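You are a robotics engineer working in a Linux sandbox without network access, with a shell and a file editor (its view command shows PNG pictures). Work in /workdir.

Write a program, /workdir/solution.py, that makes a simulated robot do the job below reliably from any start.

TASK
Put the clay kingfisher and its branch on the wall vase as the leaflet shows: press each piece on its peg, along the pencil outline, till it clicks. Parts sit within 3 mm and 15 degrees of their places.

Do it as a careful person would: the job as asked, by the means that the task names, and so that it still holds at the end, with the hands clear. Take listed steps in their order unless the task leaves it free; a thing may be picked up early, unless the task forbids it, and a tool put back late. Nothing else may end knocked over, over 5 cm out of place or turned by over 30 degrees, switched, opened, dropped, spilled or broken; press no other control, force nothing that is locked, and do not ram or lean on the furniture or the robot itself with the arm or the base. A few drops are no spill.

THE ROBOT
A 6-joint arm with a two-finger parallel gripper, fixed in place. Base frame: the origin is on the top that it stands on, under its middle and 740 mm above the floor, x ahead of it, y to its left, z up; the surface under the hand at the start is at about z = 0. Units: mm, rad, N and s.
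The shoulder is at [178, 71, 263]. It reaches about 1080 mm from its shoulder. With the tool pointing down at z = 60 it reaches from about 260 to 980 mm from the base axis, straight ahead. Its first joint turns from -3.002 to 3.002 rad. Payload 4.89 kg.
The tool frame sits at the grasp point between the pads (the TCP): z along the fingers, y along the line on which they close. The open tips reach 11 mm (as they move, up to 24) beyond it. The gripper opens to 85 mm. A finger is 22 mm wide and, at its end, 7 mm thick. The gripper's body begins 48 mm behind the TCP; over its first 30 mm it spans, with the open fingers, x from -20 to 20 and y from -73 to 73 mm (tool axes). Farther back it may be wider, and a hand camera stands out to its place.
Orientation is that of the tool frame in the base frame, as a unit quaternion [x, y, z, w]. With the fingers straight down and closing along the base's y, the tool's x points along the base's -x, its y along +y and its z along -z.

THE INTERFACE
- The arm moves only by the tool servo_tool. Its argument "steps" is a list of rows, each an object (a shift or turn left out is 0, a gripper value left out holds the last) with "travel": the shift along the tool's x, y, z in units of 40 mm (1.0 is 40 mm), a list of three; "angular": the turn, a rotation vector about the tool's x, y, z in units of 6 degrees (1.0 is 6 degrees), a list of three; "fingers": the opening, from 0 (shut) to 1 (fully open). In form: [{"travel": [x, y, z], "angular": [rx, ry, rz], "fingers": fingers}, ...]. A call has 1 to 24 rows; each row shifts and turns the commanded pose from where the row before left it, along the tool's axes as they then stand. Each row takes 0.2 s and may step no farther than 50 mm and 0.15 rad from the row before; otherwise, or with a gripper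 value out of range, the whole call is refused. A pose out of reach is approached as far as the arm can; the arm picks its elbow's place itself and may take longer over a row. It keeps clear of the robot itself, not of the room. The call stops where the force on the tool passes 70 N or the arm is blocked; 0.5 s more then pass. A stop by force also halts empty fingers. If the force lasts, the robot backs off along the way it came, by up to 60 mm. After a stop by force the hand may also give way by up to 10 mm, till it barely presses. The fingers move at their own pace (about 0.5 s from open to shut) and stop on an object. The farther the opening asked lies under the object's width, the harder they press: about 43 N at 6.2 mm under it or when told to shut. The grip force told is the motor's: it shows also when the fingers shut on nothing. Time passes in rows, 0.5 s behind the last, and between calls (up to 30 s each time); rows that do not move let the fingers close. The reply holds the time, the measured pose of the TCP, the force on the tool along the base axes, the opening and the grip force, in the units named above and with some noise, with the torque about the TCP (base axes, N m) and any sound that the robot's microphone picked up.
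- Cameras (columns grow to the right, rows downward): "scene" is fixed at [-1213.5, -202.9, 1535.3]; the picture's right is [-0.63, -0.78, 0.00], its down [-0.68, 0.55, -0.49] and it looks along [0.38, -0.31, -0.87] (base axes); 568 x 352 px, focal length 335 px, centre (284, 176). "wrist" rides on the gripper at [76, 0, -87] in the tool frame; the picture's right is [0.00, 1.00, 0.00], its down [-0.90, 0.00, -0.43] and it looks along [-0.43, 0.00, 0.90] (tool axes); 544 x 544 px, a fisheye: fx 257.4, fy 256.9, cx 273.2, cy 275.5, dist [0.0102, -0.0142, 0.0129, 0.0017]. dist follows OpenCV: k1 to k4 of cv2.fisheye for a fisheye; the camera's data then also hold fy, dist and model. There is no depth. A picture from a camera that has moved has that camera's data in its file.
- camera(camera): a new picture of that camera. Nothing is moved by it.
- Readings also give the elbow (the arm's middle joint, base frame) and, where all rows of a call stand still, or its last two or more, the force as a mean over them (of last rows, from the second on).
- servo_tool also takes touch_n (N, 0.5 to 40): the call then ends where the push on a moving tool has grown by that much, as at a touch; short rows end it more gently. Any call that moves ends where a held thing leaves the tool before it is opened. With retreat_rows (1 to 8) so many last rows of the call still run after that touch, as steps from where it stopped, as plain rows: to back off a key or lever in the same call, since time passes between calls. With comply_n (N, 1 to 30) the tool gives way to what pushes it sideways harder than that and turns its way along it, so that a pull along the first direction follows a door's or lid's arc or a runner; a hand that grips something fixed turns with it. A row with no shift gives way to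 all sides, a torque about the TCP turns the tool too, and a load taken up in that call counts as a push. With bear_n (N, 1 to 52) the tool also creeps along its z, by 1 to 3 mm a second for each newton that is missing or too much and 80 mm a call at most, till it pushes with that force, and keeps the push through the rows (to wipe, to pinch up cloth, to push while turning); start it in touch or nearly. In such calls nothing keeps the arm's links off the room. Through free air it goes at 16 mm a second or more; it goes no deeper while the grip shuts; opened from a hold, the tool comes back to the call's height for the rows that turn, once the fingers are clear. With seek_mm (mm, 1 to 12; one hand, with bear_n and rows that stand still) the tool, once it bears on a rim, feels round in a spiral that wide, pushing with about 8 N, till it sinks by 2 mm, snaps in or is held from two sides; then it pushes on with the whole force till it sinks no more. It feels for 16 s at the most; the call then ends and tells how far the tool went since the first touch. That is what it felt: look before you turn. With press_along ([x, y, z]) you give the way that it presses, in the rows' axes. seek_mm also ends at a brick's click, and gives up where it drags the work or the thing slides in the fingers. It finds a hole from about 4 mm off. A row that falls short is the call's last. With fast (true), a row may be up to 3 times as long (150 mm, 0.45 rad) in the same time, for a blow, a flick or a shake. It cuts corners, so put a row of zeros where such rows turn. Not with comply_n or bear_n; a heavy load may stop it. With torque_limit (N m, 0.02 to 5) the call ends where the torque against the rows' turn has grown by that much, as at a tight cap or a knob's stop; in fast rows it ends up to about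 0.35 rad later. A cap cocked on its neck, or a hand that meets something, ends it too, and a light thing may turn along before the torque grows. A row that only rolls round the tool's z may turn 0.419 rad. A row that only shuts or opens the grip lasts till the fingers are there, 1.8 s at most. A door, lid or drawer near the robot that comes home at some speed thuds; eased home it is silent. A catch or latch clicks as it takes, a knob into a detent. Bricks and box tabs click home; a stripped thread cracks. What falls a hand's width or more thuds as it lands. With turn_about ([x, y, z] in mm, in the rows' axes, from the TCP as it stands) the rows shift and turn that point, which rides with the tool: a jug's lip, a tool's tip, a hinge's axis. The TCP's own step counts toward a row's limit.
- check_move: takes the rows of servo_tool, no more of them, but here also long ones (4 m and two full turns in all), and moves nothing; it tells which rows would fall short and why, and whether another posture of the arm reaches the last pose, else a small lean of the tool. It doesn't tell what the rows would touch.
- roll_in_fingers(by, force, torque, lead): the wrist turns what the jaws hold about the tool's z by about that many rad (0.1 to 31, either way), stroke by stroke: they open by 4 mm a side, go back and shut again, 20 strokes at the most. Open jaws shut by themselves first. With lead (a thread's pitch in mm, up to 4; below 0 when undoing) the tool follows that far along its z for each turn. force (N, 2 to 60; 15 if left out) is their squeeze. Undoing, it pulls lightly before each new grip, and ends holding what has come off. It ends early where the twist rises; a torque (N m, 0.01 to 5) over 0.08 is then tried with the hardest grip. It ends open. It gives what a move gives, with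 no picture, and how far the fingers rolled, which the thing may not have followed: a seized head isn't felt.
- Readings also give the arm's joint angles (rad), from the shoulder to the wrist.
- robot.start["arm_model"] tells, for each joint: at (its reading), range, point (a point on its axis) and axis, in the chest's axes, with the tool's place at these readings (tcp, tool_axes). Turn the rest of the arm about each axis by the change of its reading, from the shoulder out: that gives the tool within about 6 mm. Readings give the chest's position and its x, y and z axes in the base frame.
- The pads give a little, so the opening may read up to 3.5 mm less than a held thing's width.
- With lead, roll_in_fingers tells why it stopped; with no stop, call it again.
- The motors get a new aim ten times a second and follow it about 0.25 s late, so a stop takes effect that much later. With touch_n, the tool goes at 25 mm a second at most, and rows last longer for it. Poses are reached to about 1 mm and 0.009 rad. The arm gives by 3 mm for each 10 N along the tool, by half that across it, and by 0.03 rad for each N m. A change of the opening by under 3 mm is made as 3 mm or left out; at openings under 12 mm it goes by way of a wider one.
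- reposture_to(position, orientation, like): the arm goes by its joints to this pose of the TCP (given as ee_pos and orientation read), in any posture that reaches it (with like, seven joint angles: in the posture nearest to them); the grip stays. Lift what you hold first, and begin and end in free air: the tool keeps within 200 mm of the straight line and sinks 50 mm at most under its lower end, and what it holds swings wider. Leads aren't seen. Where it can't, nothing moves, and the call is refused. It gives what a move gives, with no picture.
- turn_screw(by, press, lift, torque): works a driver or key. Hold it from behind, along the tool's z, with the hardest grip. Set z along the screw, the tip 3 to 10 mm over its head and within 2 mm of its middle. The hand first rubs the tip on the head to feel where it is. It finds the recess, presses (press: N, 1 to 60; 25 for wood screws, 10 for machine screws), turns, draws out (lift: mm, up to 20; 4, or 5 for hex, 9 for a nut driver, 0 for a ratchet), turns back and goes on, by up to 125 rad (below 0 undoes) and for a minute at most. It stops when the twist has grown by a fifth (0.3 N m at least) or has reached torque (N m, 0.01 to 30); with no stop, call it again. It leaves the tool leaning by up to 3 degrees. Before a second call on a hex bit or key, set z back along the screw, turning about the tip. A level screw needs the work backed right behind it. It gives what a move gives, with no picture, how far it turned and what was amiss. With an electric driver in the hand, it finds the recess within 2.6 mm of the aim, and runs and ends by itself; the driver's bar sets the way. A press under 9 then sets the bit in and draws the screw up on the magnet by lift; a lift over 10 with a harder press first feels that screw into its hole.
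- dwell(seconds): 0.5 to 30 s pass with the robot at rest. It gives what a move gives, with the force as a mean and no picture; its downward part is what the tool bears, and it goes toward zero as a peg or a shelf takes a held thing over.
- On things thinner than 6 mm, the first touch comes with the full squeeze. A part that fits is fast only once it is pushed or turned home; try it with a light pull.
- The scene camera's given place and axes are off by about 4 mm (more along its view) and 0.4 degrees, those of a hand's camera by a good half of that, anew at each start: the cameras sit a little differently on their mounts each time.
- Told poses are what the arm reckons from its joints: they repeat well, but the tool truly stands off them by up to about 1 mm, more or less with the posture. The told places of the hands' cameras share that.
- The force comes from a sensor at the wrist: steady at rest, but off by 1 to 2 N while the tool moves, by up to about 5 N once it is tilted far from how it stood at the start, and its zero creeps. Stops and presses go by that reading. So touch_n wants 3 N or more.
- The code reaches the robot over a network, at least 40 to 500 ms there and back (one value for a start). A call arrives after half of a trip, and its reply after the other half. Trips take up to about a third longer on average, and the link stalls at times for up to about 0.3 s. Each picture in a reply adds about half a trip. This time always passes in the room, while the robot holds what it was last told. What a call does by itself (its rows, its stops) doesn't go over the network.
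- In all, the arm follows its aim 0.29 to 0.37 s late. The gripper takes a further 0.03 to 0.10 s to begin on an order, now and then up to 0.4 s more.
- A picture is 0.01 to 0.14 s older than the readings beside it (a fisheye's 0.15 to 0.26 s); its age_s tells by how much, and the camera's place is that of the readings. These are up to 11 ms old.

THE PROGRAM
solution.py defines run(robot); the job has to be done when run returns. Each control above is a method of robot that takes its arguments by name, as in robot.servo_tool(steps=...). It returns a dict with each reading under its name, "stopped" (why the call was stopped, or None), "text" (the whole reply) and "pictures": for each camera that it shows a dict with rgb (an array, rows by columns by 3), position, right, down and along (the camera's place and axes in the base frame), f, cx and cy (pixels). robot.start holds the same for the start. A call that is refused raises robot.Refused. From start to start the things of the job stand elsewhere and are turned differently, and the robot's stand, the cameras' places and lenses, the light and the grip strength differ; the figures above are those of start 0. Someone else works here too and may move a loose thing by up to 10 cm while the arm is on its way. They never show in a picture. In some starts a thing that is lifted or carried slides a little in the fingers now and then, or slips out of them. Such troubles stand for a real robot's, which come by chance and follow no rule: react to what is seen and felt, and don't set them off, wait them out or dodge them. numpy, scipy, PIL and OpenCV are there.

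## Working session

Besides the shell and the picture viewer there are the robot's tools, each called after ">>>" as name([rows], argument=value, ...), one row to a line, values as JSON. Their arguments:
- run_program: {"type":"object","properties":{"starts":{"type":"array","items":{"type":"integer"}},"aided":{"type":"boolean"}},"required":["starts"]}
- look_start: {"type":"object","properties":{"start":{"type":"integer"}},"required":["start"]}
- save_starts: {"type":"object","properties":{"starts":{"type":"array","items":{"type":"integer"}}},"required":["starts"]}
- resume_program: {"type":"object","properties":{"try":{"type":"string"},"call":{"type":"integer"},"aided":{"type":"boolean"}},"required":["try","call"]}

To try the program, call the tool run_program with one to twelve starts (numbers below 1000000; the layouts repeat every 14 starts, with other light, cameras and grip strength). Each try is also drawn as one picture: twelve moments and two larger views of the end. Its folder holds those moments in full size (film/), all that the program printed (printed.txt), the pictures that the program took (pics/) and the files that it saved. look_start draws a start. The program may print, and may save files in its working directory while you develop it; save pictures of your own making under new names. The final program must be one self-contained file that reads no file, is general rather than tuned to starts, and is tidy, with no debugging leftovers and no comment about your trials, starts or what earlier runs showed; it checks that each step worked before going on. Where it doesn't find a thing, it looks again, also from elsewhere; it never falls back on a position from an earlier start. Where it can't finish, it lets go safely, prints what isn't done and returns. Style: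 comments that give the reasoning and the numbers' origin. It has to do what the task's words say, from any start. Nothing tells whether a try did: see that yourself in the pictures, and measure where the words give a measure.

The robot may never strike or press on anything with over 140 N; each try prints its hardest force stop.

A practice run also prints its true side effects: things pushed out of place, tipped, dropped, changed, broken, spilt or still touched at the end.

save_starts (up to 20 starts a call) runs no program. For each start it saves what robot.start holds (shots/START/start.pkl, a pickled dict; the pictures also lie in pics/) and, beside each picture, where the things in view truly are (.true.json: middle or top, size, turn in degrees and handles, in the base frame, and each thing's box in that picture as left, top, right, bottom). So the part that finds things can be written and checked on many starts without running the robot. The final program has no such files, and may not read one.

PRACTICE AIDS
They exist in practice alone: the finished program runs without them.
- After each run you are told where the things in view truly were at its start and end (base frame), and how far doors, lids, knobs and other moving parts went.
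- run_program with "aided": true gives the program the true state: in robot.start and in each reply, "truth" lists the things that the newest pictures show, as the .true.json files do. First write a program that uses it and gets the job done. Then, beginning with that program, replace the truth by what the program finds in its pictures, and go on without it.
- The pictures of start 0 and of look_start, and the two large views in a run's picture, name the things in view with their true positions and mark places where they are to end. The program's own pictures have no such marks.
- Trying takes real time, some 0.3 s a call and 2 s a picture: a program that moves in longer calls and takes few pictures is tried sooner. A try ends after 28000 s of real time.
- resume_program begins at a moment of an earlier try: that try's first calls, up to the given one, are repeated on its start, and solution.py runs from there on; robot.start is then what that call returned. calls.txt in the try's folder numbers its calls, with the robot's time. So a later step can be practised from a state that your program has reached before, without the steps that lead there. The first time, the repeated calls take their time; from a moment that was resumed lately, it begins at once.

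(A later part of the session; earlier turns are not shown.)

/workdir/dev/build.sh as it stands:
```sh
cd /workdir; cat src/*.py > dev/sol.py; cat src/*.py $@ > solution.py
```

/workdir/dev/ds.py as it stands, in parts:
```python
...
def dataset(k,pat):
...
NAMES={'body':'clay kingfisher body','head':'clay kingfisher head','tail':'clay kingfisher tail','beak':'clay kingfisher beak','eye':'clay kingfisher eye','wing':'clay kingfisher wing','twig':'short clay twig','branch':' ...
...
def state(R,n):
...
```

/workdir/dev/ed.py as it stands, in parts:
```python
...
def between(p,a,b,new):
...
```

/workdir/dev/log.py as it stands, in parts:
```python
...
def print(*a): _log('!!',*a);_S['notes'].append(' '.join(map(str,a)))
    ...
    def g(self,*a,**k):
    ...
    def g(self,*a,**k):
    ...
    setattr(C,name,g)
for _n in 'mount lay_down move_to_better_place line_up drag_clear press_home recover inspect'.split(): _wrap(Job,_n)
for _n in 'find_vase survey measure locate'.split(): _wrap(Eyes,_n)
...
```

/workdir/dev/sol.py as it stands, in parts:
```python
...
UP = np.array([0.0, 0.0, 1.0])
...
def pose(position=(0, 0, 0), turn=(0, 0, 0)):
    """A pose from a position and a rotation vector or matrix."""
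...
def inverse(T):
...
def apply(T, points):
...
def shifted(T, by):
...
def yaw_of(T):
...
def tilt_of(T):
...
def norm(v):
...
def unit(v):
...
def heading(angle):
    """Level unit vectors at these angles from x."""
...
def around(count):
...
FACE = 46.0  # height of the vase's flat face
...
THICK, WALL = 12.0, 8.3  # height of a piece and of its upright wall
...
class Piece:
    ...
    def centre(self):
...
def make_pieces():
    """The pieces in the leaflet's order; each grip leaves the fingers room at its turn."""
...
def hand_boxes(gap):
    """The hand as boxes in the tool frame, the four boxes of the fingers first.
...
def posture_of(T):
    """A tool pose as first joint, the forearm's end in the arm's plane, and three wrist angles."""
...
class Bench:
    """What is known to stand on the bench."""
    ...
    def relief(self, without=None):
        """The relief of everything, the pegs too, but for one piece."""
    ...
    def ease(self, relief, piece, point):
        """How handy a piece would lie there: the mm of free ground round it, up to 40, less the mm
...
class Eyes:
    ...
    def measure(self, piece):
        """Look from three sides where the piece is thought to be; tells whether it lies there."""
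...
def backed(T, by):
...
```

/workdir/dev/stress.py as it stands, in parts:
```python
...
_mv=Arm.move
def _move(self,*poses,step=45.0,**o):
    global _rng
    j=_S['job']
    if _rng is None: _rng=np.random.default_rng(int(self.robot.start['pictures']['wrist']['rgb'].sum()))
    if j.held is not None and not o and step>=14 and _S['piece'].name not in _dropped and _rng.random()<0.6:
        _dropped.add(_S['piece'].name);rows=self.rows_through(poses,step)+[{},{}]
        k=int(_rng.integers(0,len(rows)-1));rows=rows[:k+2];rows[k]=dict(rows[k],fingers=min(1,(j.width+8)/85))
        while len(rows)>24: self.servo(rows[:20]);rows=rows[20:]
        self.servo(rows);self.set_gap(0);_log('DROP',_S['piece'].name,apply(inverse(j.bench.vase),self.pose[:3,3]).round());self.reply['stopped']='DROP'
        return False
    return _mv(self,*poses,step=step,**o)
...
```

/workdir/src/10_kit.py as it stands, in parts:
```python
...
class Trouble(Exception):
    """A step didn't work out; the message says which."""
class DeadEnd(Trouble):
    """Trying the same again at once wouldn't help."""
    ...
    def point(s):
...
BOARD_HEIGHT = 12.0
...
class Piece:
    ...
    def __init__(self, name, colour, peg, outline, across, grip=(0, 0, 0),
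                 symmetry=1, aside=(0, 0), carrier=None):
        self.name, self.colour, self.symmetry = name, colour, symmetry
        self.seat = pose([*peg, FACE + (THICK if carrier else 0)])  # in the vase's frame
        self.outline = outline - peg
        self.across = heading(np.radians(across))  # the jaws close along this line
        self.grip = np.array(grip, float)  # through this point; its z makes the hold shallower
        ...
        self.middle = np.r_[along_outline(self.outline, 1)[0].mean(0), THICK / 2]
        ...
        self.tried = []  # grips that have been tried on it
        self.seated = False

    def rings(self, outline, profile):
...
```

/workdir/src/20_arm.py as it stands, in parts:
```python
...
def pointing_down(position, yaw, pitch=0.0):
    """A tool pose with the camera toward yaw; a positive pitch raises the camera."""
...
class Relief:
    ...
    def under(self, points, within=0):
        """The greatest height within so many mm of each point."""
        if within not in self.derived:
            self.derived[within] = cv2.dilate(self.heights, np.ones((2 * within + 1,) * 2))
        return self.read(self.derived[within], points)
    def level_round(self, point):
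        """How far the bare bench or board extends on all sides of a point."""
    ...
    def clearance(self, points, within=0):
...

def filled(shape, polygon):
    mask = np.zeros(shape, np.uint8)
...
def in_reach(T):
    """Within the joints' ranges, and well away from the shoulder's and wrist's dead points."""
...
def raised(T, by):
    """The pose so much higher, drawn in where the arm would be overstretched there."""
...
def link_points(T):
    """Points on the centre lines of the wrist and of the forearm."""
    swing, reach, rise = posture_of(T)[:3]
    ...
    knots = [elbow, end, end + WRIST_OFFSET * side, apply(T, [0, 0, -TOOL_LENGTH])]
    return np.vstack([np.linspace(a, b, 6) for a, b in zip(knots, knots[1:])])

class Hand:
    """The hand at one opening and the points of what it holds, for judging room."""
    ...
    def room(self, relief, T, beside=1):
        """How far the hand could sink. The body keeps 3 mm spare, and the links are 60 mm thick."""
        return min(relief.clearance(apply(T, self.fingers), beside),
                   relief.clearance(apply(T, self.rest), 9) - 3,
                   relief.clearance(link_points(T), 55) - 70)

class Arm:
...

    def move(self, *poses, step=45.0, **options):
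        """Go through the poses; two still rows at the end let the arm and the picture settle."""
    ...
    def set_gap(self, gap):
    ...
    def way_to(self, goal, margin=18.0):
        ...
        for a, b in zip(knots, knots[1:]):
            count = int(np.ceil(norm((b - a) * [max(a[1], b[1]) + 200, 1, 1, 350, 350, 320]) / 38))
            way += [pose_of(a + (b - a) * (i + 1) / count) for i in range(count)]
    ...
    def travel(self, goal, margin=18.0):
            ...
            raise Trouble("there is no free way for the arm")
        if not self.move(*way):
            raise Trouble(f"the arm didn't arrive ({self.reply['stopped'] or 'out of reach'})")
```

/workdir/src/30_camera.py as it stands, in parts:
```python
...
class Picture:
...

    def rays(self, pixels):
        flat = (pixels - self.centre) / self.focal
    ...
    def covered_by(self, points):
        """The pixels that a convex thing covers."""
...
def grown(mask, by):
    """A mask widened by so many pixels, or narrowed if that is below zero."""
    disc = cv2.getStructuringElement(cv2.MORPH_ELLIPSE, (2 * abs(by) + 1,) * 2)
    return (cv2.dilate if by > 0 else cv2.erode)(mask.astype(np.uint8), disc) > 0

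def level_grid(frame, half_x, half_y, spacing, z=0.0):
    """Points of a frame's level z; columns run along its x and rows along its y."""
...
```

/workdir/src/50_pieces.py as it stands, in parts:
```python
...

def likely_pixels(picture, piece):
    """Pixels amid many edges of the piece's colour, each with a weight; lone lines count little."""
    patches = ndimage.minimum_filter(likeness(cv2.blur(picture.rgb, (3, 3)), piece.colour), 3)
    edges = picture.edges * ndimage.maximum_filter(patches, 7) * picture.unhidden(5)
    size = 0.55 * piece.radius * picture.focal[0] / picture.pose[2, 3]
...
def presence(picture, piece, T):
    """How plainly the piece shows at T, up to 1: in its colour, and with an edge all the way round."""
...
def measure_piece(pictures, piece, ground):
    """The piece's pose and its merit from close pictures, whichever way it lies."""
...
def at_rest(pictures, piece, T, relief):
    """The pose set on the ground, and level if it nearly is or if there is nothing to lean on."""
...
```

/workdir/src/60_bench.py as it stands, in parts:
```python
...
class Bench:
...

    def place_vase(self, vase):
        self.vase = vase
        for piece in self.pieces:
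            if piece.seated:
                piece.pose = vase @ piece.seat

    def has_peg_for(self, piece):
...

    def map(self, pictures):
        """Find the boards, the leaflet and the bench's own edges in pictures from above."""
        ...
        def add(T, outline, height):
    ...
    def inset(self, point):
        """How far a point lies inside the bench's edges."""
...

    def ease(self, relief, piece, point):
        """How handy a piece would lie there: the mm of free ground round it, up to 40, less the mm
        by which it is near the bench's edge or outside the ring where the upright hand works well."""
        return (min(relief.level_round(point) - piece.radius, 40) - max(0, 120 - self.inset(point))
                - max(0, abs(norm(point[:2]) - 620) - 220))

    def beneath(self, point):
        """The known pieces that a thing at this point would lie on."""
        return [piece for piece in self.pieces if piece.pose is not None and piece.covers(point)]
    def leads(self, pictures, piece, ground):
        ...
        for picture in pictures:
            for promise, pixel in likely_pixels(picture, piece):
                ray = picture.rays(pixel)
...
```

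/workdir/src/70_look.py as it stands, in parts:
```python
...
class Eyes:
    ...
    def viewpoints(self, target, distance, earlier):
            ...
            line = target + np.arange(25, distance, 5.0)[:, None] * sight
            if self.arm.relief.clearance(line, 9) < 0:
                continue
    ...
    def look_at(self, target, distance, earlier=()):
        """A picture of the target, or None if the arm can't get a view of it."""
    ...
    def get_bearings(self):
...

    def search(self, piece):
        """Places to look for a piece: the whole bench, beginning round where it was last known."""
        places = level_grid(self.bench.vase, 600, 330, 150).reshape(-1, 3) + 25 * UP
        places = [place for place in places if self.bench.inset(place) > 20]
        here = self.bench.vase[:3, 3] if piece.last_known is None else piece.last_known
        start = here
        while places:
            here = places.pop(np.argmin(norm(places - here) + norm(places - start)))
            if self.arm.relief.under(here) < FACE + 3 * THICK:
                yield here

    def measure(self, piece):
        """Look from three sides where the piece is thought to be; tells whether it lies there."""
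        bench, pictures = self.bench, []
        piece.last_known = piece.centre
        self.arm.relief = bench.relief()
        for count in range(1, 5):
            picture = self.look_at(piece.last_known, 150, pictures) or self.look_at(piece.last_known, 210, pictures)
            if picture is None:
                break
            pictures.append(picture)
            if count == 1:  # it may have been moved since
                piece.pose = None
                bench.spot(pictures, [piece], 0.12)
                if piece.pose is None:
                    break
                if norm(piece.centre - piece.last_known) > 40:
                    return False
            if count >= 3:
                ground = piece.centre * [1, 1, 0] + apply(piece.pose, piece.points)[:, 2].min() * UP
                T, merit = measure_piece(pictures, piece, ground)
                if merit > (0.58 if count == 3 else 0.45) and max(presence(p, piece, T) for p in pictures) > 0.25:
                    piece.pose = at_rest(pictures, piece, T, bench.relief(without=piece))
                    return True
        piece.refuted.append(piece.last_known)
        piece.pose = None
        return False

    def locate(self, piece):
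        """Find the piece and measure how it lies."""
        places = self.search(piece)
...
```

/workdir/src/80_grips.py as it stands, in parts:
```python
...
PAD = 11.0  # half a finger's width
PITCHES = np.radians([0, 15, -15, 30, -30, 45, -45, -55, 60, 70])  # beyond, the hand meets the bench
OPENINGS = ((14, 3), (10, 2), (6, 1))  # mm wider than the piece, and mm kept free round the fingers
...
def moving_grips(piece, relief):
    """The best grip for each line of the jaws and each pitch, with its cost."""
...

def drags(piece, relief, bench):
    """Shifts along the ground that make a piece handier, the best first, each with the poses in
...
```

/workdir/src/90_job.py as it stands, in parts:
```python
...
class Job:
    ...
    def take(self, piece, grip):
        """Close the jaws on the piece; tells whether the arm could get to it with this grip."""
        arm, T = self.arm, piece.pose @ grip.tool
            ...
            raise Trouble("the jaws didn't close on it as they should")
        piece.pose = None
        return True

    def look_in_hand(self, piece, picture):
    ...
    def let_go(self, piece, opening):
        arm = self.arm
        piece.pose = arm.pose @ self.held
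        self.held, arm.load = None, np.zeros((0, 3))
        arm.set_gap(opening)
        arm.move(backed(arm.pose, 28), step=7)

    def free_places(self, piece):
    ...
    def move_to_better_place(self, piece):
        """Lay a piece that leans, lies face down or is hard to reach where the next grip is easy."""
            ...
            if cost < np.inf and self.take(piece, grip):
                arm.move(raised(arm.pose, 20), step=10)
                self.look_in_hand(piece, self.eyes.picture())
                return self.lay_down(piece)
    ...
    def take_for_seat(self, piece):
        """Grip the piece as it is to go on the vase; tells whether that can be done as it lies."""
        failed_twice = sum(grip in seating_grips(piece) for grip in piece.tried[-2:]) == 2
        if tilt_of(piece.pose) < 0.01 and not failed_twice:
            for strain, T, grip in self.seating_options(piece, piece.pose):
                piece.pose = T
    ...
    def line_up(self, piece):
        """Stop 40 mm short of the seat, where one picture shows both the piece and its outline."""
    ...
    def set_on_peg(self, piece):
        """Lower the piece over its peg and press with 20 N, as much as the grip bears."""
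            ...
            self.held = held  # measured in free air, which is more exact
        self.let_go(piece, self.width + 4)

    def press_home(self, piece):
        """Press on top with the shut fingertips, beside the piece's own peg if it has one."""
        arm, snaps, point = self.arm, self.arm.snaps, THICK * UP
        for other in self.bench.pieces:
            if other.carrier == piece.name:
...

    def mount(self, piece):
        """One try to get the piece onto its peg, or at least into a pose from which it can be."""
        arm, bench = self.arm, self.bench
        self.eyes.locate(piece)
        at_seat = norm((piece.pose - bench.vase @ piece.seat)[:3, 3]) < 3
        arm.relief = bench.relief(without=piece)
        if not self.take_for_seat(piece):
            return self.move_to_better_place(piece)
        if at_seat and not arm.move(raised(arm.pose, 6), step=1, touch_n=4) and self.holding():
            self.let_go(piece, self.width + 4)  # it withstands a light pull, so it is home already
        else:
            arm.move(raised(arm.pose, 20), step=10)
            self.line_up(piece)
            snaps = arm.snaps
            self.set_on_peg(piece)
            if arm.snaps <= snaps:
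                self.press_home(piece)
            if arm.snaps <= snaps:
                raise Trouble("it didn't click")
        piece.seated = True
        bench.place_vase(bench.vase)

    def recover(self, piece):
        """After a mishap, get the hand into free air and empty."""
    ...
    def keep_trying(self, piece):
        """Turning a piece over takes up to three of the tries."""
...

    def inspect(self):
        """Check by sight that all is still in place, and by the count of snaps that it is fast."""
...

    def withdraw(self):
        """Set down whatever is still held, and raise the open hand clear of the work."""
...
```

View /tmp/a.png

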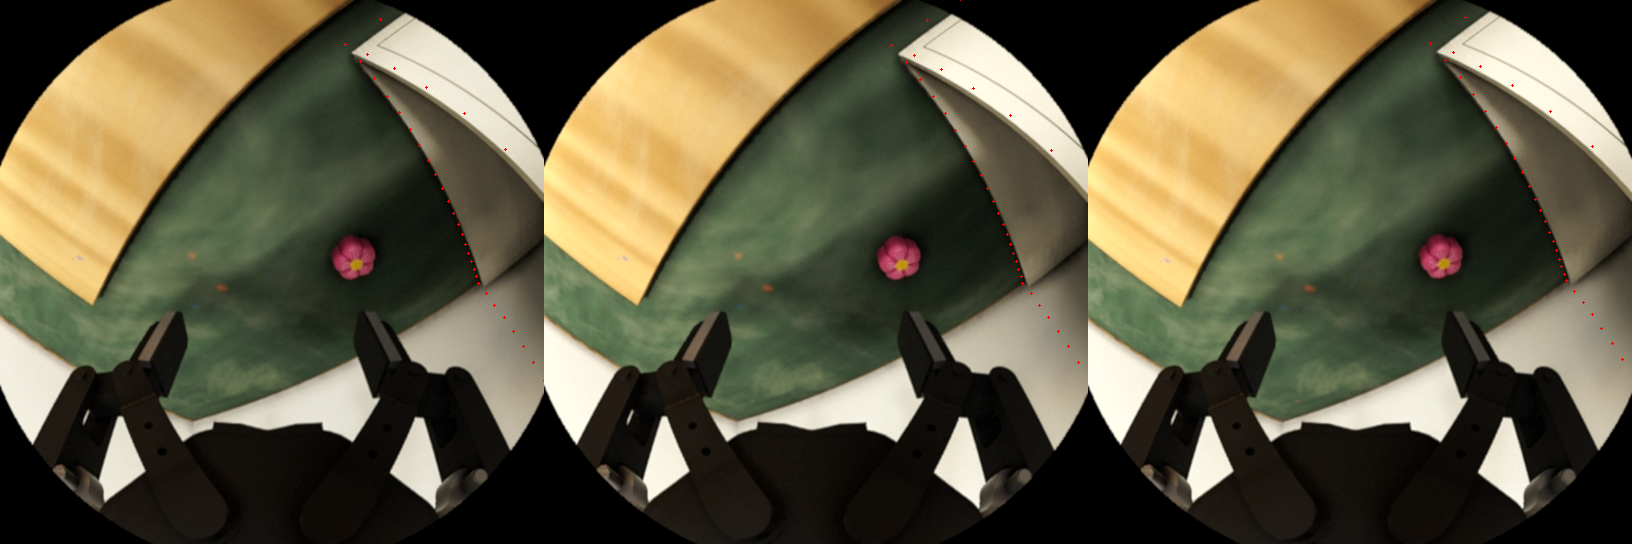

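```bash
cd /workdir && python3 - <<'E'
import sys;sys.path.insert(0,'dev');from ed import *
p='src/20_arm.py'
sub(p,'''            self.derived[within] = cv2.dilate(self.heights, np.ones((2 * within + 1,) * 2))''','''            self.derived[within] = cv2.dilate(self.heights, disc(within))''')
sub(p,'''def filled(shape''','''def disc(radius):
    return (norm(np.moveaxis(np.indices((2 * radius + 1,) * 2), 0, -1) - radius) < radius + 0.5).astype(np.uint8)


def filled(shape''')
sub(p,'''    """Points on the centre lines of the wrist and of the forearm."""''','''    """Points round and under the wrist and the forearm, whose housings stand out by up to 62 mm."""''')
sub(p,'''    return np.vstack([np.linspace(a, b, 6) for a, b in zip(knots, knots[1:])])''','''    axis = np.vstack([np.linspace(a, b, 6) for a, b in zip(knots, knots[1:])])
    bowl = np.vstack([heading(around(12)), unit(heading(around(8)) - UP), -UP])
    return (axis[:, None] + 62 * bowl).reshape(-1, 3)''')
sub(p,'''        """How far the hand could sink. The body keeps 3 mm spare, and the links are 60 mm thick."""
        return min(relief.clearance(apply(T, self.fingers), beside),
                   relief.clearance(apply(T, self.rest), 9) - 3,
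                   relief.clearance(link_points(T), 55) - 70)''','''        """How far the hand could sink. All but the fingers keep 7 mm spare beside and 3 mm below."""
        return min(relief.clearance(apply(T, self.fingers), beside),
                   relief.clearance(np.vstack([apply(T, self.rest), link_points(T)]), 7) - 3)''')
p='src/30_camera.py'
sub(p,'''    disc = cv2.getStructuringElement(cv2.MORPH_ELLIPSE, (2 * abs(by) + 1,) * 2)
    return (cv2.dilate if by > 0 else cv2.erode)(mask.astype(np.uint8), disc) > 0''','''    return (cv2.dilate if by > 0 else cv2.erode)(mask.astype(np.uint8), disc(abs(by))) > 0''')
p='src/80_grips.py'
sub(p,'[0, 15, -15, 30, -30, 45, -45, -55, 60, 70]','[0, 4, -4, 15, -15, 30, -30, 45, -45, -55, 60, 70]')
between(p,'def drags(',None,'''def bearing_poses(piece, relief):
    """Poses in which the shut fingertips bear on the piece, the most upright and central first."""
    hand, top = Hand(0), piece.centre + THICK / 2 * UP
    for lean, pitch, spot in product((0, 0.5, -0.5), PITCHES[:9], [0 * UP, *9 * heading(around(12))]):
        for yaw in around(12):
            T = pointing_down((0, 0, 0), yaw, pitch) @ pose(turn=[lean, 0, 0])
            tips = apply(T, hand.fingers)
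            T = shifted(T, top + spot - tips[tips[:, 2] < tips[:, 2].min() + 0.1].mean(0))
            if in_reach(T) and hand.room(relief, T) > -1:
                yield T


def drags(piece, relief, bench):
    """Shifts along the ground that make a piece handier, the best first, with poses to make them in."""
    hand, skin = Hand(0), apply(piece.pose, piece.skin)

    def merit(shift):
        swept = skin + np.linspace(0.2, 1, 5)[:, None, None] * shift
        rubbing = (relief.under(swept, 1) > swept[..., 2] + 1).mean(1).max()
        return bench.ease(relief, piece, piece.centre + shift) - 300 * rubbing - 0.1 * norm(shift)

    # A piece that catches on a peg takes the vase along, so on the vase it goes only a little way.
    lengths = (12,) if piece.centre[2] > FACE else (20, 45, 80)
    shifts = sorted((by * way for way in heading(around(24)) for by in lengths), key=merit, reverse=True)
    for shift, T in product(shifts[:12], islice(bearing_poses(piece, relief), 300)):
        way = (shifted(T, share * shift) for share in (1, 0.5, 0.25, 0.75))
        if all(in_reach(at) and hand.room(relief, at) > -1 for at in way):
            yield shift, T


''')
E
cat > /tmp/s.py <<'E'
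from ds import *
import time
R='016_start12';f=sorted(glob.glob('/workdir/runs/'+R+'/*upper-flower-measure.pkl'))[2];b,P,p=state(R,int(os.path.basename(f)[:3])+1)
pc=P['upper flower'];t=time.time()
rel=b.relief(without=pc);rel.under(UP,20);print(time.time()-t);t=time.time()
G=list(moving_grips(pc,rel));print(time.time()-t,[(round(c,1),round(np.degrees(yaw_of(pc.pose@g.tool))),round(180-np.degrees(tilt_of(pc.pose@g.tool)))) for c,g in G]);t=time.time()
print([(s.round(),T[:3,3].round(),round(180-np.degrees(tilt_of(T)))) for s,T in islice(drags(pc,rel,b),2)],time.time()-t)
v,Q=dataset(12,'survey');print([t['centre'] for q in Q for t in q.truth if 'flower' in t['name']][-4:])
E
dev/py /tmp/s.py
```

```text
0.29010534286499023
2.4866256713867188 []
[(array([-77., -21.,   0.]), array([ 862., -471.,   37.]), 29), (array([-77., -21.,   0.]), array([ 866., -470.,   37.]), 29)] 1.0828750133514404
[[692.0, -487.0, 18.0], [579.0, -601.0, 18.0], [867.0, -459.0, 6.0], [692.0, -487.0, 18.0]]
```

```bash
cd /workdir; cat > /tmp/s.py <<'E'
from ds import *
R='016_start12';f=sorted(glob.glob('/workdir/runs/'+R+'/*upper-flower-measure.pkl'))[2];b,P,p=state(R,int(os.path.basename(f)[:3])+1)
pc=P['upper flower'];rel=b.relief(without=pc);print(apply(inverse(b.leaflet),pc.centre),np.degrees(yaw_of(b.leaflet)))
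B=hand_boxes(30)
for pitch in np.radians([3,4]):
  for yaw in np.radians([-90,-78,-66,-56,-30,-20,-10,0]):
    T=backed(pointing_down(pc.centre+5*heading(yaw)-3*UP,yaw,pitch),23);po=posture_of(T)
    print('%.0f %.0f'%(np.degrees(pitch),np.degrees(yaw)),in_reach(T),round(np.hypot(po[1],po[2])),round(po[5],2),[int(apply(inverse(b.leaflet)@T,x)[:,0].min()) for x in B[6:10]],[int(rel.clearance(apply(T,x),7)) for x in B[6:]],int(rel.clearance(link_points(T),7)))
for sh in ([-77,-21,0],[-57,-57,0]):
    q=pc.pose;pc.pose=shifted(q,sh);print(len(list(moving_grips(pc,rel))));pc.pose=q
E
dev/py /tmp/s.py
```

```text
[277.12373926  89.16286983   6.00007655] -45.221844793064214
3 -90 False 814 -2.23 [222, 216, 226, 219] [59, -25, 108, -29, 111] -25
3 -78 False 813 -2.44 [229, 224, 222, 219] [59, 94, -40, 19, 111] -23
3 -66 False 811 -2.65 [238, 234, 220, 222] [59, 94, -42, 108, 111] -20
3 -56 True 810 -2.82 [246, 243, 220, 226] [59, 94, -36, 108, 111] -18
3 -30 False 810 3.0 [243, 239, 219, 224] [59, 94, -49, 108, 111] -12
3 -20 True 810 2.83 [234, 230, 220, 221] [59, 94, -20, -9, 111] -10
3 -10 True 810 2.65 [228, 222, 223, 219] [59, 94, 108, -12, 111] -7
3 0 True 811 2.47 [222, 216, 227, 219] [59, -131, 108, -7, 111] -5
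4 -90 False 812 -2.22 [221, 215, 225, 216] [-28, -28, 107, -60, 112] -31
4 -78 True 810 -2.43 [228, 222, 220, 216] [58, 94, -75, -15, 112] -28
4 -66 True 808 -2.65 [236, 232, 217, 218] [58, 94, -70, 35, 112] -24
4 -56 True 806 -2.82 [245, 241, 217, 223] [58, 94, -54, 108, 112] -20
4 -30 False 805 3.0 [241, 237, 217, 221] [58, 94, -63, -10, 112] -12
4 -20 True 805 2.82 [233, 228, 218, 217] [58, 94, -44, -55, 112] -8
4 -10 True 806 2.65 [226, 220, 220, 216] [58, -126, 8, -58, 112] -4
4 0 True 807 2.47 [221, 214, 225, 216] [-113, -130, 107, -38, 112] -2
2
40
```

```bash
cd /workdir && python3 - <<'E'
import sys;sys.path.insert(0,'dev');from ed import *
sub('src/10_kit.py','''        self.seated = False
''','''        self.dragged = 0  # how many times
        self.seated = False
''')
p='src/20_arm.py'
sub(p,'def move(self, *poses, step=45.0','def move(self, *poses, step=34.0')
sub(p,'320]) / 38))','320]) / 28))')
sub(p,'''        if not self.move(*way):
            raise''','''        if not self.move(*way):
            self.relief.add(self.pose[:3, 3] + 40 * heading(around(12)), self.pose[2, 3])  # keep off here
            raise''')
p='src/50_pieces.py'
sub(p,'''def likely_pixels(picture, piece):''','''def likely_pixels(picture, piece, others):''')
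sub(p,'''    edges = picture.edges * ndimage.maximum_filter(patches, 7)''','''    for other in others:
        if other.colour == piece.colour and other.pose is not None and picture.faces(other.centre):
            patches *= ~picture.covered_by(apply(other.pose, other.points))
    edges = picture.edges * ndimage.maximum_filter(patches, 7)''')
sub('src/30_camera.py','''    def rays(self''','''    def faces(self, point):
        return unit(point - self.pose[:3, 3]) @ self.pose[:3, 2] > 0.4

    def rays(self''')
p='src/60_bench.py'
sub(p,'likely_pixels(picture, piece)','likely_pixels(picture, piece, self.pieces)')
between(p,'    def ease(','    def beneath','''    def ease(self, relief, piece, point):
        """How handy a piece would lie there: the mm of free ground round it, up to 40, less
        what tall things nearby, the bench's edge and the limits of the upright hand take off."""
        tall = np.clip(relief.under(point + 60 * heading(around(12))) - BOARD_HEIGHT, 0, 250)
        return (min(relief.level_round(point) - piece.radius, 40) - 0.5 * tall.mean()
                - max(0, 120 - self.inset(point)) - max(0, abs(norm(point[:2]) - 620) - 220))

''')
sub(p,'''    def map(self, pictures):''','''    def on_its_peg(self, piece):
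        """Within 7 mm, its least half width, a piece can lie flat only with the peg in its hole."""
        off = inverse(self.vase @ piece.seat) @ piece.pose
        turn = np.arccos(np.cos(piece.symmetry * yaw_of(off))) / piece.symmetry
        return (norm(off[:2, 3]) < 7 and abs(off[2, 3]) < 3 and tilt_of(off) < 0.01
                and turn < max(0.1, 1.7 / piece.radius))

    def map(self, pictures):''')
p='src/70_look.py'
between(p,'    def search(',None,'''    def search(self, piece):
        """Pictures of where a piece was last known, from three sides, and then of the whole bench.

        With each comes how plainly the piece must show in it to be worth a closer look.
        """
        bench, near = self.bench, []
        start = here = bench.vase[:3, 3] if piece.last_known is None else piece.last_known
        ground = min(self.arm.relief.under(start, 20), FACE)
        for _ in range(3):
            if picture := self.look_at(np.r_[start[:2], ground + THICK], 180, near):
                near.append(picture)
                yield picture, 0.3 - 0.06 * len(near)
        places = level_grid(bench.vase, 600, 330, 150).reshape(-1, 3)
        places = [place for place in places if bench.inset(place) > 20]
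        while places:
            here = places.pop(np.argmin(norm(places - here) + norm(places - start)))
            ground = self.arm.relief.under(here, 20)
            if ground < FACE + 3 * THICK and (picture := self.look_at(here + (ground + THICK) * UP, 200)):
                yield picture, 0.22

    def measure(self, piece):
        """Look from three sides where the piece is thought to be; tells whether it lies there."""
        bench, pictures = self.bench, []
        place = piece.last_known = piece.centre
        self.arm.relief = bench.relief()
        while len(pictures) < 4 and (picture := self.look_at(place, 150, pictures)
                                     or self.look_at(place, 210, pictures)):
            pictures.append(picture)
            if len(pictures) == 1:  # it may have been moved since
                piece.pose = None
                bench.spot(pictures, [piece], 0.1)
                if piece.pose is None:
                    break
                if norm(piece.centre - place) > 40:
                    return False
            if len(pictures) >= 3:
                ground = np.r_[piece.centre[:2], apply(piece.pose, piece.points)[:, 2].min()]
                T, merit = measure_piece(pictures, piece, ground)
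                plain = max(presence(picture, piece, T) for picture in pictures)
                if plain > 0.25 and (merit > 0.58 or len(pictures) == 4 and merit + plain > 0.75):
                    piece.pose = at_rest(pictures, piece, T, bench.relief(without=piece))
                    return True
        piece.refuted.append(place)
        piece.pose = None
        return False

    def locate(self, piece):
        """Find the piece and measure how it lies."""
        views, piece.refuted = self.search(piece), []
        self.arm.relief = self.bench.relief()
        for _ in range(12):
            while piece.pose is None:
                picture, least = next(views, (None, None))
                if picture is None:
                    raise DeadEnd("it wasn't found")
                self.bench.spot([picture], [piece], least)
            if self.measure(piece):
                return
        raise DeadEnd("it couldn't be made out")


''')
sub(p,'self.arm.relief.clearance(line, 9)','self.arm.relief.clearance(line, 7)')
p='src/90_job.py'
sub(p,'''"""Close the jaws on the piece; tells''','''"""Pick the piece up; tells''')
sub(p,'''        piece.pose = None
        return True
''','''        self.lift(piece)
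        return True

    def lift(self, piece):
        """From the vase begin with a light pull, or a piece that is fast would take it along."""
        arm, start = self.arm, self.arm.pose
        if piece.centre[2] > FACE and not arm.move(raised(start, 8), step=1, touch_n=4):
            arm.move(start, step=2)
            self.let_go(piece, self.width + 4)
            raise Trouble("it didn't come free")
        piece.pose = None
        if not arm.move(raised(start, 20), step=10):
            raise Trouble("it wasn't lifted")
''')
sub(p,'''                arm.move(raised(arm.pose, 20), step=10)
                self.look_in_hand''','''                self.look_in_hand''')
sub(p,'''        arm = self.arm
        arm.set_gap(0)
        for shift''','''        arm = self.arm
        piece.dragged += 1
        if piece.dragged > 4 or self.bench.on_its_peg(piece):
            raise DeadEnd("it can't be got clear")
        arm.set_gap(0)
        for shift''')
sub(p,'''        if tilt_of(piece.pose) < 0.01 and not failed_twice:
''','''        # Among the lines and pieces on the vase, its ends and faces can't be told for sure.
        if tilt_of(piece.pose) < 0.01 and piece.centre[2] < FACE and not failed_twice:
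''')
sub(p,'''        self.let_go(piece, self.width + 4)

    def press_home''','''        self.let_go(piece, self.width + 4)
        dragged = (piece.pose - self.bench.vase @ piece.seat)[:3, 3] * [1, 1, 0]
        if norm(dragged) > 2:  # feeling for the peg has taken the vase along
            self.bench.place_vase(shifted(self.bench.vase, dragged))

    def press_home''')
between(p,'    def mount(','    def recover','''    def mount(self, piece):
        """One try to get the piece onto its peg, or at least into a pose from which it can be."""
        arm, bench = self.arm, self.bench
        self.eyes.locate(piece)
        arm.relief = bench.relief(without=piece)
        snaps = min(arm.snaps, len(bench.seated()))
        if bench.on_its_peg(piece):
            self.press_home(piece)
        if arm.snaps <= snaps:
            if not self.take_for_seat(piece):
                return self.move_to_better_place(piece)
            self.line_up(piece)
            self.set_on_peg(piece)
        if arm.snaps <= snaps:
            self.press_home(piece)
        if arm.snaps <= snaps:
            raise Trouble("it didn't click")
        piece.seated = True
        return bench.place_vase(bench.vase)

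''')
between(p,'    def inspect(','    def withdraw','''    def mend(self):
        """A piece was heard to come off. Press them all again; the one that shows least is gone."""
        arm, bench = self.arm, self.bench
        arm.relief = bench.relief()
        picture = self.eyes.look_at(apply(bench.vase, [0, -30, FACE]), 190) or self.eyes.picture()
        suspects = sorted(bench.seated(), key=lambda piece: presence(picture, piece, piece.pose))
        for piece in suspects[1:]:
            if arm.snaps < len(suspects):
                self.press_home(piece)
        suspects[0].seated = arm.snaps >= len(suspects)

    def do(self):
        """Go through the leaflet's order, and twice more for what has been left."""
        bench = self.bench
        self.eyes.get_bearings()
        for _ in range(3):
            for piece in bench.pieces:
                if bench.has_peg_for(piece):
                    self.keep_trying(piece)
            if self.arm.snaps < len(bench.seated()):
                self.mend()

''')
sub(p,'''        snaps = min(arm.snaps, len(bench.seated()))
''','''        snaps = arm.snaps
''')
sub('src/60_bench.py','''    def place_vase(self, vase):
        self.vase = vase
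        for piece in self.pieces:
            if piece.seated:
                piece.pose = vase @ piece.seat
''','''    def seated(self):
        return [piece for piece in self.pieces if piece.seated]

    def place_vase(self, vase):
        self.vase = vase
        for piece in self.seated():
            piece.pose = vase @ piece.seat
''')
E
sed -i 's/recover inspect/recover mend/' dev/log.py; sed -i 's/step=45.0/step=34.0/' dev/stress.py
cat > /tmp/s.py <<'E'
from ds import *
for R,nm,ns in (('016_start12','green leaf',(120,155,201,202)),('016_start5','wing',(72,73,74,75))):
  for n in ns:
    b,P,p=state(R,n);pc=P[nm];pc.pose=None;pc.tried=[1];t=[t for t in p.truth if t['name']==NAMES[nm]]
    b.spot([p],[pc],0.12);print(n,pc.pose is not None and (pc.centre-t[0]['centre']).round(),end='; ')
E
dev/py /tmp/s.py; cat dev/t_spot.py | head -20; dev/py dev/t_spot.py 0 2>&1 | tail -8 | cut -c1-200
```

```text
120 False; 155 [-1. -0. -1.]; 201 [-1. -1. -1.]; 202 [-2. -1. -4.]; 72 [ 1. -1. -3.]; 73 False; 74 [-0. -2. -3.]; 75 [-0.  0. -3.]; from ds import *
import time
R={}
for k in range(int(sys.argv[1]),14,2):
    vase,P=dataset(k,'survey');B=Bench(make_pieces());B.vase=vase;B.map(P);t0=time.time()
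    TT=[t for p in P for t in p.truth]
    B.spot(P,B.pieces,.2);DB=B.dbg
    for pc in B.pieces:
        n='flower' if 'flower' in pc.name else pc.name
        C=np.array([t['centre'] for t in TT if t['name']==NAMES[n]]+[[0,0,0]])
        ok=lambda c:norm((C-c)[:,:2]).min()<9
        B.dbg=DB.get(pc.name,[])
        good=[m for c,m,w in B.dbg if ok(c)];bad=[(round(m,2),min(TT,key=lambda t:norm(t['centre']-c))['name'][-6:],apply(inverse(vase),c).round()) for c,m,w in B.dbg if not ok(c)]
        b=max(bad,key=lambda b:b[0],default=(0,))
        R.setdefault(n,[]).append([max(good,default=0),b[0],([ok(c) for c,m,w in B.dbg]+[True]).index(True)])
        if pc.pose is None or not ok(pc.centre) or b[0]>max(good)-.1 or max(good)<.45: print(k,pc.name,pc.pose is not None and ok(pc.centre),np.round(good,2),b)
print(time.time()-t0)
print({n:(np.min(v,0)[0].round(2),*np.max(v,0)[1:].round(2)) for n,v in R.items()})
Traceback (most recent call last):
  File "/workdir/dev/t_spot.py", line 7, in <module>
    B.spot(P,B.pieces,.2);DB=B.dbg
                             ^^^^^
AttributeError: 'Bench' object has no attribute 'dbg'
```

```bash
cd /workdir && cat > dev/t_spot.py <<'E'
from ds import *
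for k in range(int(sys.argv[1]),14,2):
    vase,P=dataset(k,'survey');B=Bench(make_pieces());B.vase=vase;B.map(P)
    TT=[t for p in P for t in p.truth];B.spot(P,B.pieces,.25);bad=[]
    for pc in B.pieces:
        C=np.array([t['centre'] for t in TT if t['name']==NAMES['flower' if 'flower' in pc.name else pc.name]]+[[0,0,0]])
        if pc.pose is None or norm((C-pc.centre)[:,:2]).min()>9: bad.append((pc.name,pc.pose is not None))
    print(k,bad,end='; ')
E
(dev/py dev/t_spot.py 0 > /tmp/o0 2>&1 & sleep 2; dev/py dev/t_spot.py 1 > /tmp/o1 2>&1; wait); tail -c 400 /tmp/o0 /tmp/o1; rm -rf runs/015_* runs/017*; bash dev/build.sh dev/log.py dev/stress.py
```

```text
==> /tmp/o0 <==
0 [('yellow leaf', False)]; 2 []; 4 []; 6 []; 8 [('eye', False)]; 10 []; 12 []; 
==> /tmp/o1 <==
1 []; 3 []; 5 []; 7 []; 9 []; 11 []; 13 []; 
```

>>> run_program(starts=[15,19,26,24], aided=true)

```text
start 15: the program ran to its end; ended at 2354 s after 1265 calls; force stops 0; side effects: none; picture: runs/018_start15/film.png
truly, at the start (base frame, mm): terracotta wall vase middle [696.0, -244.0, 26.0], turned -42.0 degrees; clay kingfisher body middle [365.0, -177.0, 15.0], turned 115.0 degrees; clay kingfisher tail middle [506.0, -140.0, 18.0], turned -1.0 degrees; clay kingfisher head middle [494.0, 90.0, 20.0], turned 21.0 degrees; clay kingfisher beak middle [486.0, -46.0, 18.0], turned -75.0 degrees; clay kingfisher wing middle [632.0, 62.0, 16.0], turned -8.0 degrees; clay kingfisher eye middle [403.0, 17.0, 18.0], turned 140.0 degrees; long clay branch middle [817.0, -519.0, 18.0], turned -33.0 degrees; green clay leaf middle [847.0, -595.0, 18.0], turned 56.0 degrees; yellow clay leaf middle [705.0, -574.0, 6.0], turned 148.0 degrees; clay fish middle [591.0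, -7.0, 18.0], turned 91.0 degrees; pink clay flower middle [516.0, -412.0, 6.0], turned -80.0 degrees; pink clay flower middle [738.0, -485.0, 18.0], turned 179.0 degrees; pink clay flower middle [881.0, -476.0, 18.0], turned -85.0 degrees; bird ware board middle [506.0, -46.0, 6.0], turned -45.0 degrees
truly, at the end (base frame, mm): terracotta wall vase middle [696.0, -243.0, 26.0], turned -42.0 degrees; clay kingfisher body middle [662.0, -242.0, 54.0], turned -42.0 degrees; clay kingfisher tail middle [614.0, -283.0, 52.0], turned -42.0 degrees; clay kingfisher head middle [705.0, -202.0, 54.0], turned -42.0 degrees; clay kingfisher beak middle [745.0, -241.0, 52.0], turned -42.0 degrees; clay kingfisher wing middle [659.0, -238.0, 63.0], turned -41.0 degrees; clay kingfisher eye middle [712.0, -207.0, 63.0], turned -53.0 degrees; long clay branch middle [701.0, -289.0, 52.0], turned -42.0 degrees; short clay twig middle [658.0, -306.0, 52.0], turned -42.0 degrees; green clay leaf middle [716.0, -261.0, 52.0], turned -42.0 degrees; yellow clay leaf middle [707.0, -318.0, 52.0], turned -42.0 degrees; clay fish middle [630.0, -329.0, 52.0], turned -42.0 degrees; pink clay flower middle [749.0, -275.0, 52.0], turned -42.0 degrees; pink clay flower middle [680.0, -344.0, 52.0], turned 174.0 degrees; pink clay flower middle [600.0, -254.0, 52.0], turned -42.0 degrees; foliage ware board middle [893.0, -443.0, 6.0], turned -46.0 degrees
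NOT SEATED [] t 2354.4 cpu 172 pics 193 seeks None ['branch: it has slid in the fingers', 'branch: it has slid in the fingers', 'All pieces have clicked home.']

start 19: the program ran to its end; ended at 3401 s after 1967 calls; force stops 0; side effects: none; picture: runs/018_start19/film.png
truly, at the start (base frame, mm): terracotta wall vase middle [713.0, -264.0, 26.0], turned -45.0 degrees; clay kingfisher body middle [501.0, 82.0, 20.0], turned -112.0 degrees; clay kingfisher tail middle [393.0, -167.0, 18.0], turned 175.0 degrees; clay kingfisher head middle [432.0, -7.0, 20.0], turned -50.0 degrees; clay kingfisher beak middle [487.0, -61.0, 18.0], turned -77.0 degrees; clay kingfisher wing middle [535.0, -188.0, 18.0], turned -18.0 degrees; clay kingfisher eye middle [360.0, -63.0, 18.0], turned -88.0 degrees; long clay branch middle [944.0, -551.0, 18.0], turned -23.0 degrees; short clay twig middle [584.0, -573.0, 6.0], turned 90.0 degrees; green clay leaf middle [848.0, -588.0, 18.0], turned -17.0 degrees; yellow clay leaf middle [794.0, -460.0, 18.0], turned 11.0 degrees; clay fish middle [606.0, -142.0, 18.0], turned 1.0 degrees; pink clay flower middle [582.0, -464.0, 6.0], turned 28.0 degrees; pink clay flower middle [809.0, -369.0, 18.0], turned 24.0 degrees; pink clay flower middle [863.0, -416.0, 18.0], turned 32.0 degrees; bird ware board middle [507.0, -62.0, 6.0], turned -47.0 degrees
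truly, at the end (base frame, mm): terracotta wall vase middle [709.0, -261.0, 26.0], turned -44.0 degrees; clay kingfisher body middle [676.0, -258.0, 54.0], turned -41.0 degrees; clay kingfisher tail middle [626.0, -298.0, 52.0], turned -45.0 degrees; clay kingfisher head middle [720.0, -220.0, 54.0], turned -44.0 degrees; clay kingfisher beak middle [758.0, -261.0, 52.0], turned -44.0 degrees; clay kingfisher wing middle [535.0, -188.0, 18.0], turned -18.0 degrees; clay kingfisher eye middle [727.0, -225.0, 63.0], turned 69.0 degrees; long clay branch middle [712.0, -307.0, 52.0], turned -44.0 degrees; short clay twig middle [669.0, -322.0, 52.0], turned -44.0 degrees; green clay leaf middle [729.0, -279.0, 52.0], turned -44.0 degrees; yellow clay leaf middle [717.0, -336.0, 52.0], turned -43.0 degrees; clay fish middle [640.0, -344.0, 52.0], turned -44.0 degrees; pink clay flower middle [612.0, -267.0, 52.0], turned 172.0 degrees; pink clay flower middle [760.0, -295.0, 52.0], turned -115.0 degrees; pink clay flower middle [690.0, -361.0, 52.0], turned 28.0 degrees; kingfisher leaflet middle [894.0, -60.0, 133.0], turned -45.0 degrees
NOT SEATED ['body', 'wing'] t 3400.5 cpu 284 pics 261 seeks None ["body: it didn't come free", "body: it didn't come free", "body: it didn't come free", "body: it didn't come free", "body: it didn't come free", "branch: it wasn't lifted"]

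start 26: the program ran to its end; ended at 1978 s after 1120 calls; force stops 0; side effects: none; picture: runs/018_start26/film.png
truly, at the start (base frame, mm): terracotta wall vase middle [498.0, -452.0, 26.0], turned -45.0 degrees; clay kingfisher body middle [182.0, -410.0, 8.0], turned -132.0 degrees; clay kingfisher tail middle [211.0, -200.0, 18.0], turned -4.0 degrees; clay kingfisher head middle [407.0, -324.0, 20.0], turned -94.0 degrees; clay kingfisher beak middle [274.0, -258.0, 18.0], turned -75.0 degrees; clay kingfisher wing middle [286.0, -383.0, 18.0], turned -114.0 degrees; clay kingfisher eye middle [332.0, -128.0, 18.0], turned -126.0 degrees; short clay twig middle [437.0, -731.0, 6.0], turned -26.0 degrees; yellow clay leaf middle [532.0, -872.0, 6.0], turned 35.0 degrees; clay fish middle [319.0, -633.0, 6.0], turned 150.0 degrees; pink clay flower middle [579.0, -601.0, 18.0], turned -8.0 degrees; pink clay flower middle [692.0, -487.0, 18.0], turned -166.0 degrees; bird ware board middle [293.0, -258.0, 6.0], turned -45.0 degrees
truly, at the end (base frame, mm): terracotta wall vase middle [499.0, -452.0, 26.0], turned -45.0 degrees; clay kingfisher body middle [466.0, -449.0, 54.0], turned -45.0 degrees; pink clay flower middle [810.0, -475.0, 6.0], turned -157.0 degrees; foliage ware board middle [696.0, -661.0, 6.0], turned -45.0 degrees; kingfisher leaflet middle [675.0, -258.0, 133.0], turned -44.0 degrees
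NOT SEATED ['green leaf', 'upper flower'] t 1978.3 cpu 207 pics 196 seeks ['beak', 'lower flower', 'fish'] ['body: the fingers met something', 'body: the fingers met something', "twig: it couldn't be made out", "green leaf: it can't be got clear", "upper flower: it can't be got clear", "green leaf: it can't be got clear"]

start 24: the program ran to its end; ended at 3255 s after 1977 calls; force stops 0; side effects: none; picture: runs/018_start24/film.png
truly, at the start (base frame, mm): terracotta wall vase middle [574.0, -319.0, 26.0], turned -43.0 degrees; clay kingfisher body middle [408.0, -457.0, 8.0], turned 69.0 degrees; clay kingfisher tail middle [425.0, -79.0, 18.0], turned 89.0 degrees; clay kingfisher head middle [379.0, 33.0, 20.0], turned 156.0 degrees; clay kingfisher beak middle [344.0, -116.0, 18.0], turned -75.0 degrees; clay kingfisher wing middle [266.0, -469.0, 6.0], turned -134.0 degrees; long clay branch middle [525.0, -600.0, 6.0], turned -106.0 degrees; short clay twig middle [818.0, -523.0, 18.0], turned 40.0 degrees; green clay leaf middle [685.0, -544.0, 18.0], turned 35.0 degrees; clay fish middle [245.0, -55.0, 18.0], turned 6.0 degrees; pink clay flower middle [687.0, -415.0, 18.0], turned -29.0 degrees; pink clay flower middle [603.0, -495.0, 18.0], turned -69.0 degrees; pink clay flower middle [750.0, -449.0, 18.0], turned 165.0 degrees; bird ware board middle [364.0, -117.0, 6.0], turned -45.0 degrees
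truly, at the end (base frame, mm): terracotta wall vase middle [574.0, -322.0, 26.0], turned -43.0 degrees; clay kingfisher body middle [541.0, -320.0, 54.0], turned -38.0 degrees; clay kingfisher tail middle [492.0, -360.0, 52.0], turned -42.0 degrees; clay kingfisher head middle [584.0, -281.0, 54.0], turned -42.0 degrees; clay kingfisher beak middle [623.0, -320.0, 52.0], turned -42.0 degrees; clay kingfisher wing middle [568.0, -282.0, 63.0], turned -20.0 degrees; clay kingfisher eye middle [592.0, -285.0, 63.0], turned 163.0 degrees; long clay branch middle [578.0, -368.0, 52.0], turned -43.0 degrees; short clay twig middle [535.0, -384.0, 52.0], turned -42.0 degrees; green clay leaf middle [578.0, -349.0, 52.0], turned -38.0 degrees; yellow clay leaf middle [584.0, -396.0, 52.0], turned -43.0 degrees; clay fish middle [507.0, -406.0, 52.0], turned -43.0 degrees; pink clay flower middle [477.0, -330.0, 52.0], turned 176.0 degrees; pink clay flower middle [627.0, -354.0, 52.0], turned 29.0 degrees; pink clay flower middle [557.0, -422.0, 52.0], turned 173.0 degrees; kingfisher leaflet middle [753.0, -131.0, 133.0], turned -45.0 degrees
NOT SEATED ['wing', 'green leaf'] t 3254.7 cpu 357 pics 396 seeks None ["wing: it wasn't found", "twig: it wasn't found", "branch: it wasn't found", "yellow leaf: it wasn't found", "green leaf: it wasn't found", "left flower: it wasn't found"]
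```

```bash
cd /workdir; W=110 dev/lg 018_start19 body | grep -v 'recover\|inhand' | head -17; echo == 26; W=110 dev/lg 018_start26 'upper|green' | grep 'located\|drag\|DROP' | uniq | head -24; grep -A6 '^drag_clear upper' runs/018_start26/log.txt | grep 'touch_n\|bear_n' | sed 's/, .press_along.*}//' | cut -c1-90
```

```text
  merit 0.81 [0.88, 0.85, 0.84]
  located [501.7  82.1  18. ] tilt 0 yaw -112 ('err', array([-0.6,  0.5, -2. ]), 0, -112.0)
  took width 49.9 gap 49.9 hold 0.75 tilt 0 held [-0.5 -1.9 23.5] [-117.  136.   -0.]
  vase [-0.   0.2  0. ] [0. 0. 0.] 0.90
DROP body [-26. -17.  86.]
!! body: it slipped out of the fingers
  merit 0.71 [0.6, 0.57, 0.5]
  located [ 682.2 -261.    52. ] tilt 0 yaw -42 ('err', array([-0.6,  0.9, -2. ]), 0, -41.0)
press_home body
  push 36  False -> False 1
  push 52  False -> False 1
  push 52  False -> False 1
move_to_better_place body
!! body: it didn't come free
  merit 0.67 [0.63, 0.55, 0.47]
  located [ 681.5 -261.5   52. ] tilt 0 yaw -42 ('err', array([-0.3,  0.4, -2. ]), 0, -41.0)
press_home body
== 26
  located [ 563.3 -747.9   18. ] tilt 0 yaw 80 ('err', array([-0.8,  0. ,  0. ]), 0, 80.0)
DROP green leaf [ 26.   1. 101.]
  located [ 488.7 -478.9   54.9] tilt 89 yaw -3 ('err', array([-0.2,  0.1, -0. ]), 90, -2.0)
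drag_clear green leaf
  located [ 488.8 -478.5   54.9] tilt 90 yaw -2 ('err', array([-0.1, -0.5, -0. ]), 90, -1.0)
drag_clear green leaf
  located [ 488.7 -478.3   54.8] tilt 90 yaw 0 ('err', array([-0.2, -0.3, -0.1]), 90, 0.0)
drag_clear green leaf
  located [ 489.2 -477.4   54.8] tilt 90 yaw 6 ('err', array([-0.7, -0.4, -0.1]), 90, 5.0)
drag_clear green leaf
  located [ 489.4 -477.2   54.9] tilt 89 yaw 4 ('err', array([-0.6, -0.2, -0. ]), 90, 5.0)
drag_clear green leaf
  located [ 867.1 -459.2    6. ] tilt 0 yaw 59 ('err', array([0.4, 0.3, 0. ]), 0, -157.0)
drag_clear upper flower
  located [ 812.1 -474.2    6. ] tilt 0 yaw -157 ('err', array([-0.4, -0.5,  0. ]), 0, -157.0)
drag_clear upper flower
  located [ 811.4 -474.7    6. ] tilt 0 yaw -12 ('err', array([ 1. , -0.8,  0. ]), 0, -157.0)
drag_clear upper flower
  located [ 810.4 -475.     6. ] tilt 0 yaw 59 ('err', array([0.7, 0.5, 0. ]), 0, -157.0)
drag_clear upper flower
  located [ 810.4 -474.7    6. ] tilt 0 yaw -157 ('err', array([-0.1,  0.1,  0. ]), 0, -157.0)
drag_clear upper flower
  located [ 490.4 -477.2   54.8] tilt 90 yaw 5 ('err', array([ 0.5, -0.2, -0.1]), 90, 5.0)
drag_clear green leaf
      1508.4 14 {'touch_n': 3} [ 861.9 -470.3   34.5] F [-0.  1.  0.] gap 0.0  stopped in 
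      1513.8 23 {'bear_n': 7 [ 786.1 -490.4   24.2] F [0. 1. 0.] gap 0.0  
      1553.4 14 {'touch_n': 3} [ 811.2 -486.    37.6] F [0. 1. 1.] gap 0.0  stopped in row
      1555.6 7 {'bear_n': 7 [ 793.7 -496.    28.1] F [-2.  2.  7.] gap 0.0  
      1585.5 14 {'touch_n': 3} [ 809.8 -486.    37.6] F [0. 1. 0.] gap 0.0  stopped in row
      1587.7 7 {'bear_n': 7 [ 793.  -496.1   28.3] F [-1.  1.  4.] gap 0.0  
      1617.7 14 {'touch_n': 3} [ 808.2 -487.3   37.4] F [0. 0. 1.] gap 0.0  stopped in row
      1619.9 7 {'bear_n': 7 [ 791.2 -497.3   27.1] F [-0.  1.  5.] gap 0.0  
```

```bash
cd /workdir && grep '^!!\|^DROP\|^mend\|^find_vase\|^drag' runs/018_start24/log.txt | grep -v 'arrive (DROP' | cut -c1-50 | uniq | tr '\n' ';' | cut -c1-1100; echo; for a in "24 twig" "24 yellow"; do set -- $a; awk -v P="$2" '/^mount/{on=($0~P)} on' runs/018_start$1/log.txt | grep -v '^      ' | sed -n '1,/found/p' | head -60 | sed 's/ False//; s/    pic //' | cut -c1-60 | tr '\n' ' ' | cut -c1-620; echo; done
```

```text
find_vase ;DROP body [-26. -16.  84.];!! body: it slipped out of the fingers;DROP head [-155.  117.   74.];DROP tail [-129.    6.   83.];DROP beak [-32.  19.  95.];DROP eye [-36.  92.  98.];drag_clear eye;DROP wing [-27.  -3. 109.];!! wing: it slipped out of the fingers;!! wing: it wasn't found;!! twig: it wasn't found;!! branch: it wasn't found;!! yellow leaf: it wasn't found;!! green leaf: it wasn't found;!! left flower: it wasn't found;DROP lower flower [ 95. -96. 102.];!! upper flower: the fingers met something;DROP upper flower [  23. -191.   71.];DROP fish [-138. -102.   64.];!! wing: it wasn't found;DROP twig [ -46. -219.   41.];DROP branch [ 34. -31. 102.];!! branch: it slipped out of the fingers;DROP yellow leaf [   8. -180.   79.];DROP green leaf [27.  2. 86.];!!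 green leaf: it slipped out of the fingers;!! green leaf: the jaws didn't close on it as they;drag_clear green leaf;!! green leaf: it can't be got clear;DROP left flower [-63. -70.  87.];!! left flower: it slipped out of the fingers;!! wing: it wasn't found;drag_clear green leaf;!! green leaf: it can't be got clear;

mount twig locate twig measure twig 106 107 108 109 measure twig 110 measure twig 111 measure twig 112 measure twig 113 measure twig 114 measure twig 115 measure twig 116 measure twig 117 measure twig 118 measure twig 119 120 121   merit 0.13 [0.16, 0.01, 0.14] 122   merit 0.12 [0.19, 0.15, 0.1, 0.05] 123 124 125 126 127 128 129 130 131 132 133 134 135 136 137 138 139 140 !! twig: it wasn't found 

mount yellow leaf locate yellow leaf measure yellow leaf 163 164 165 166 167 168 169 170 171 172 173 174 175 176 !! yellow leaf: it wasn't found 
```

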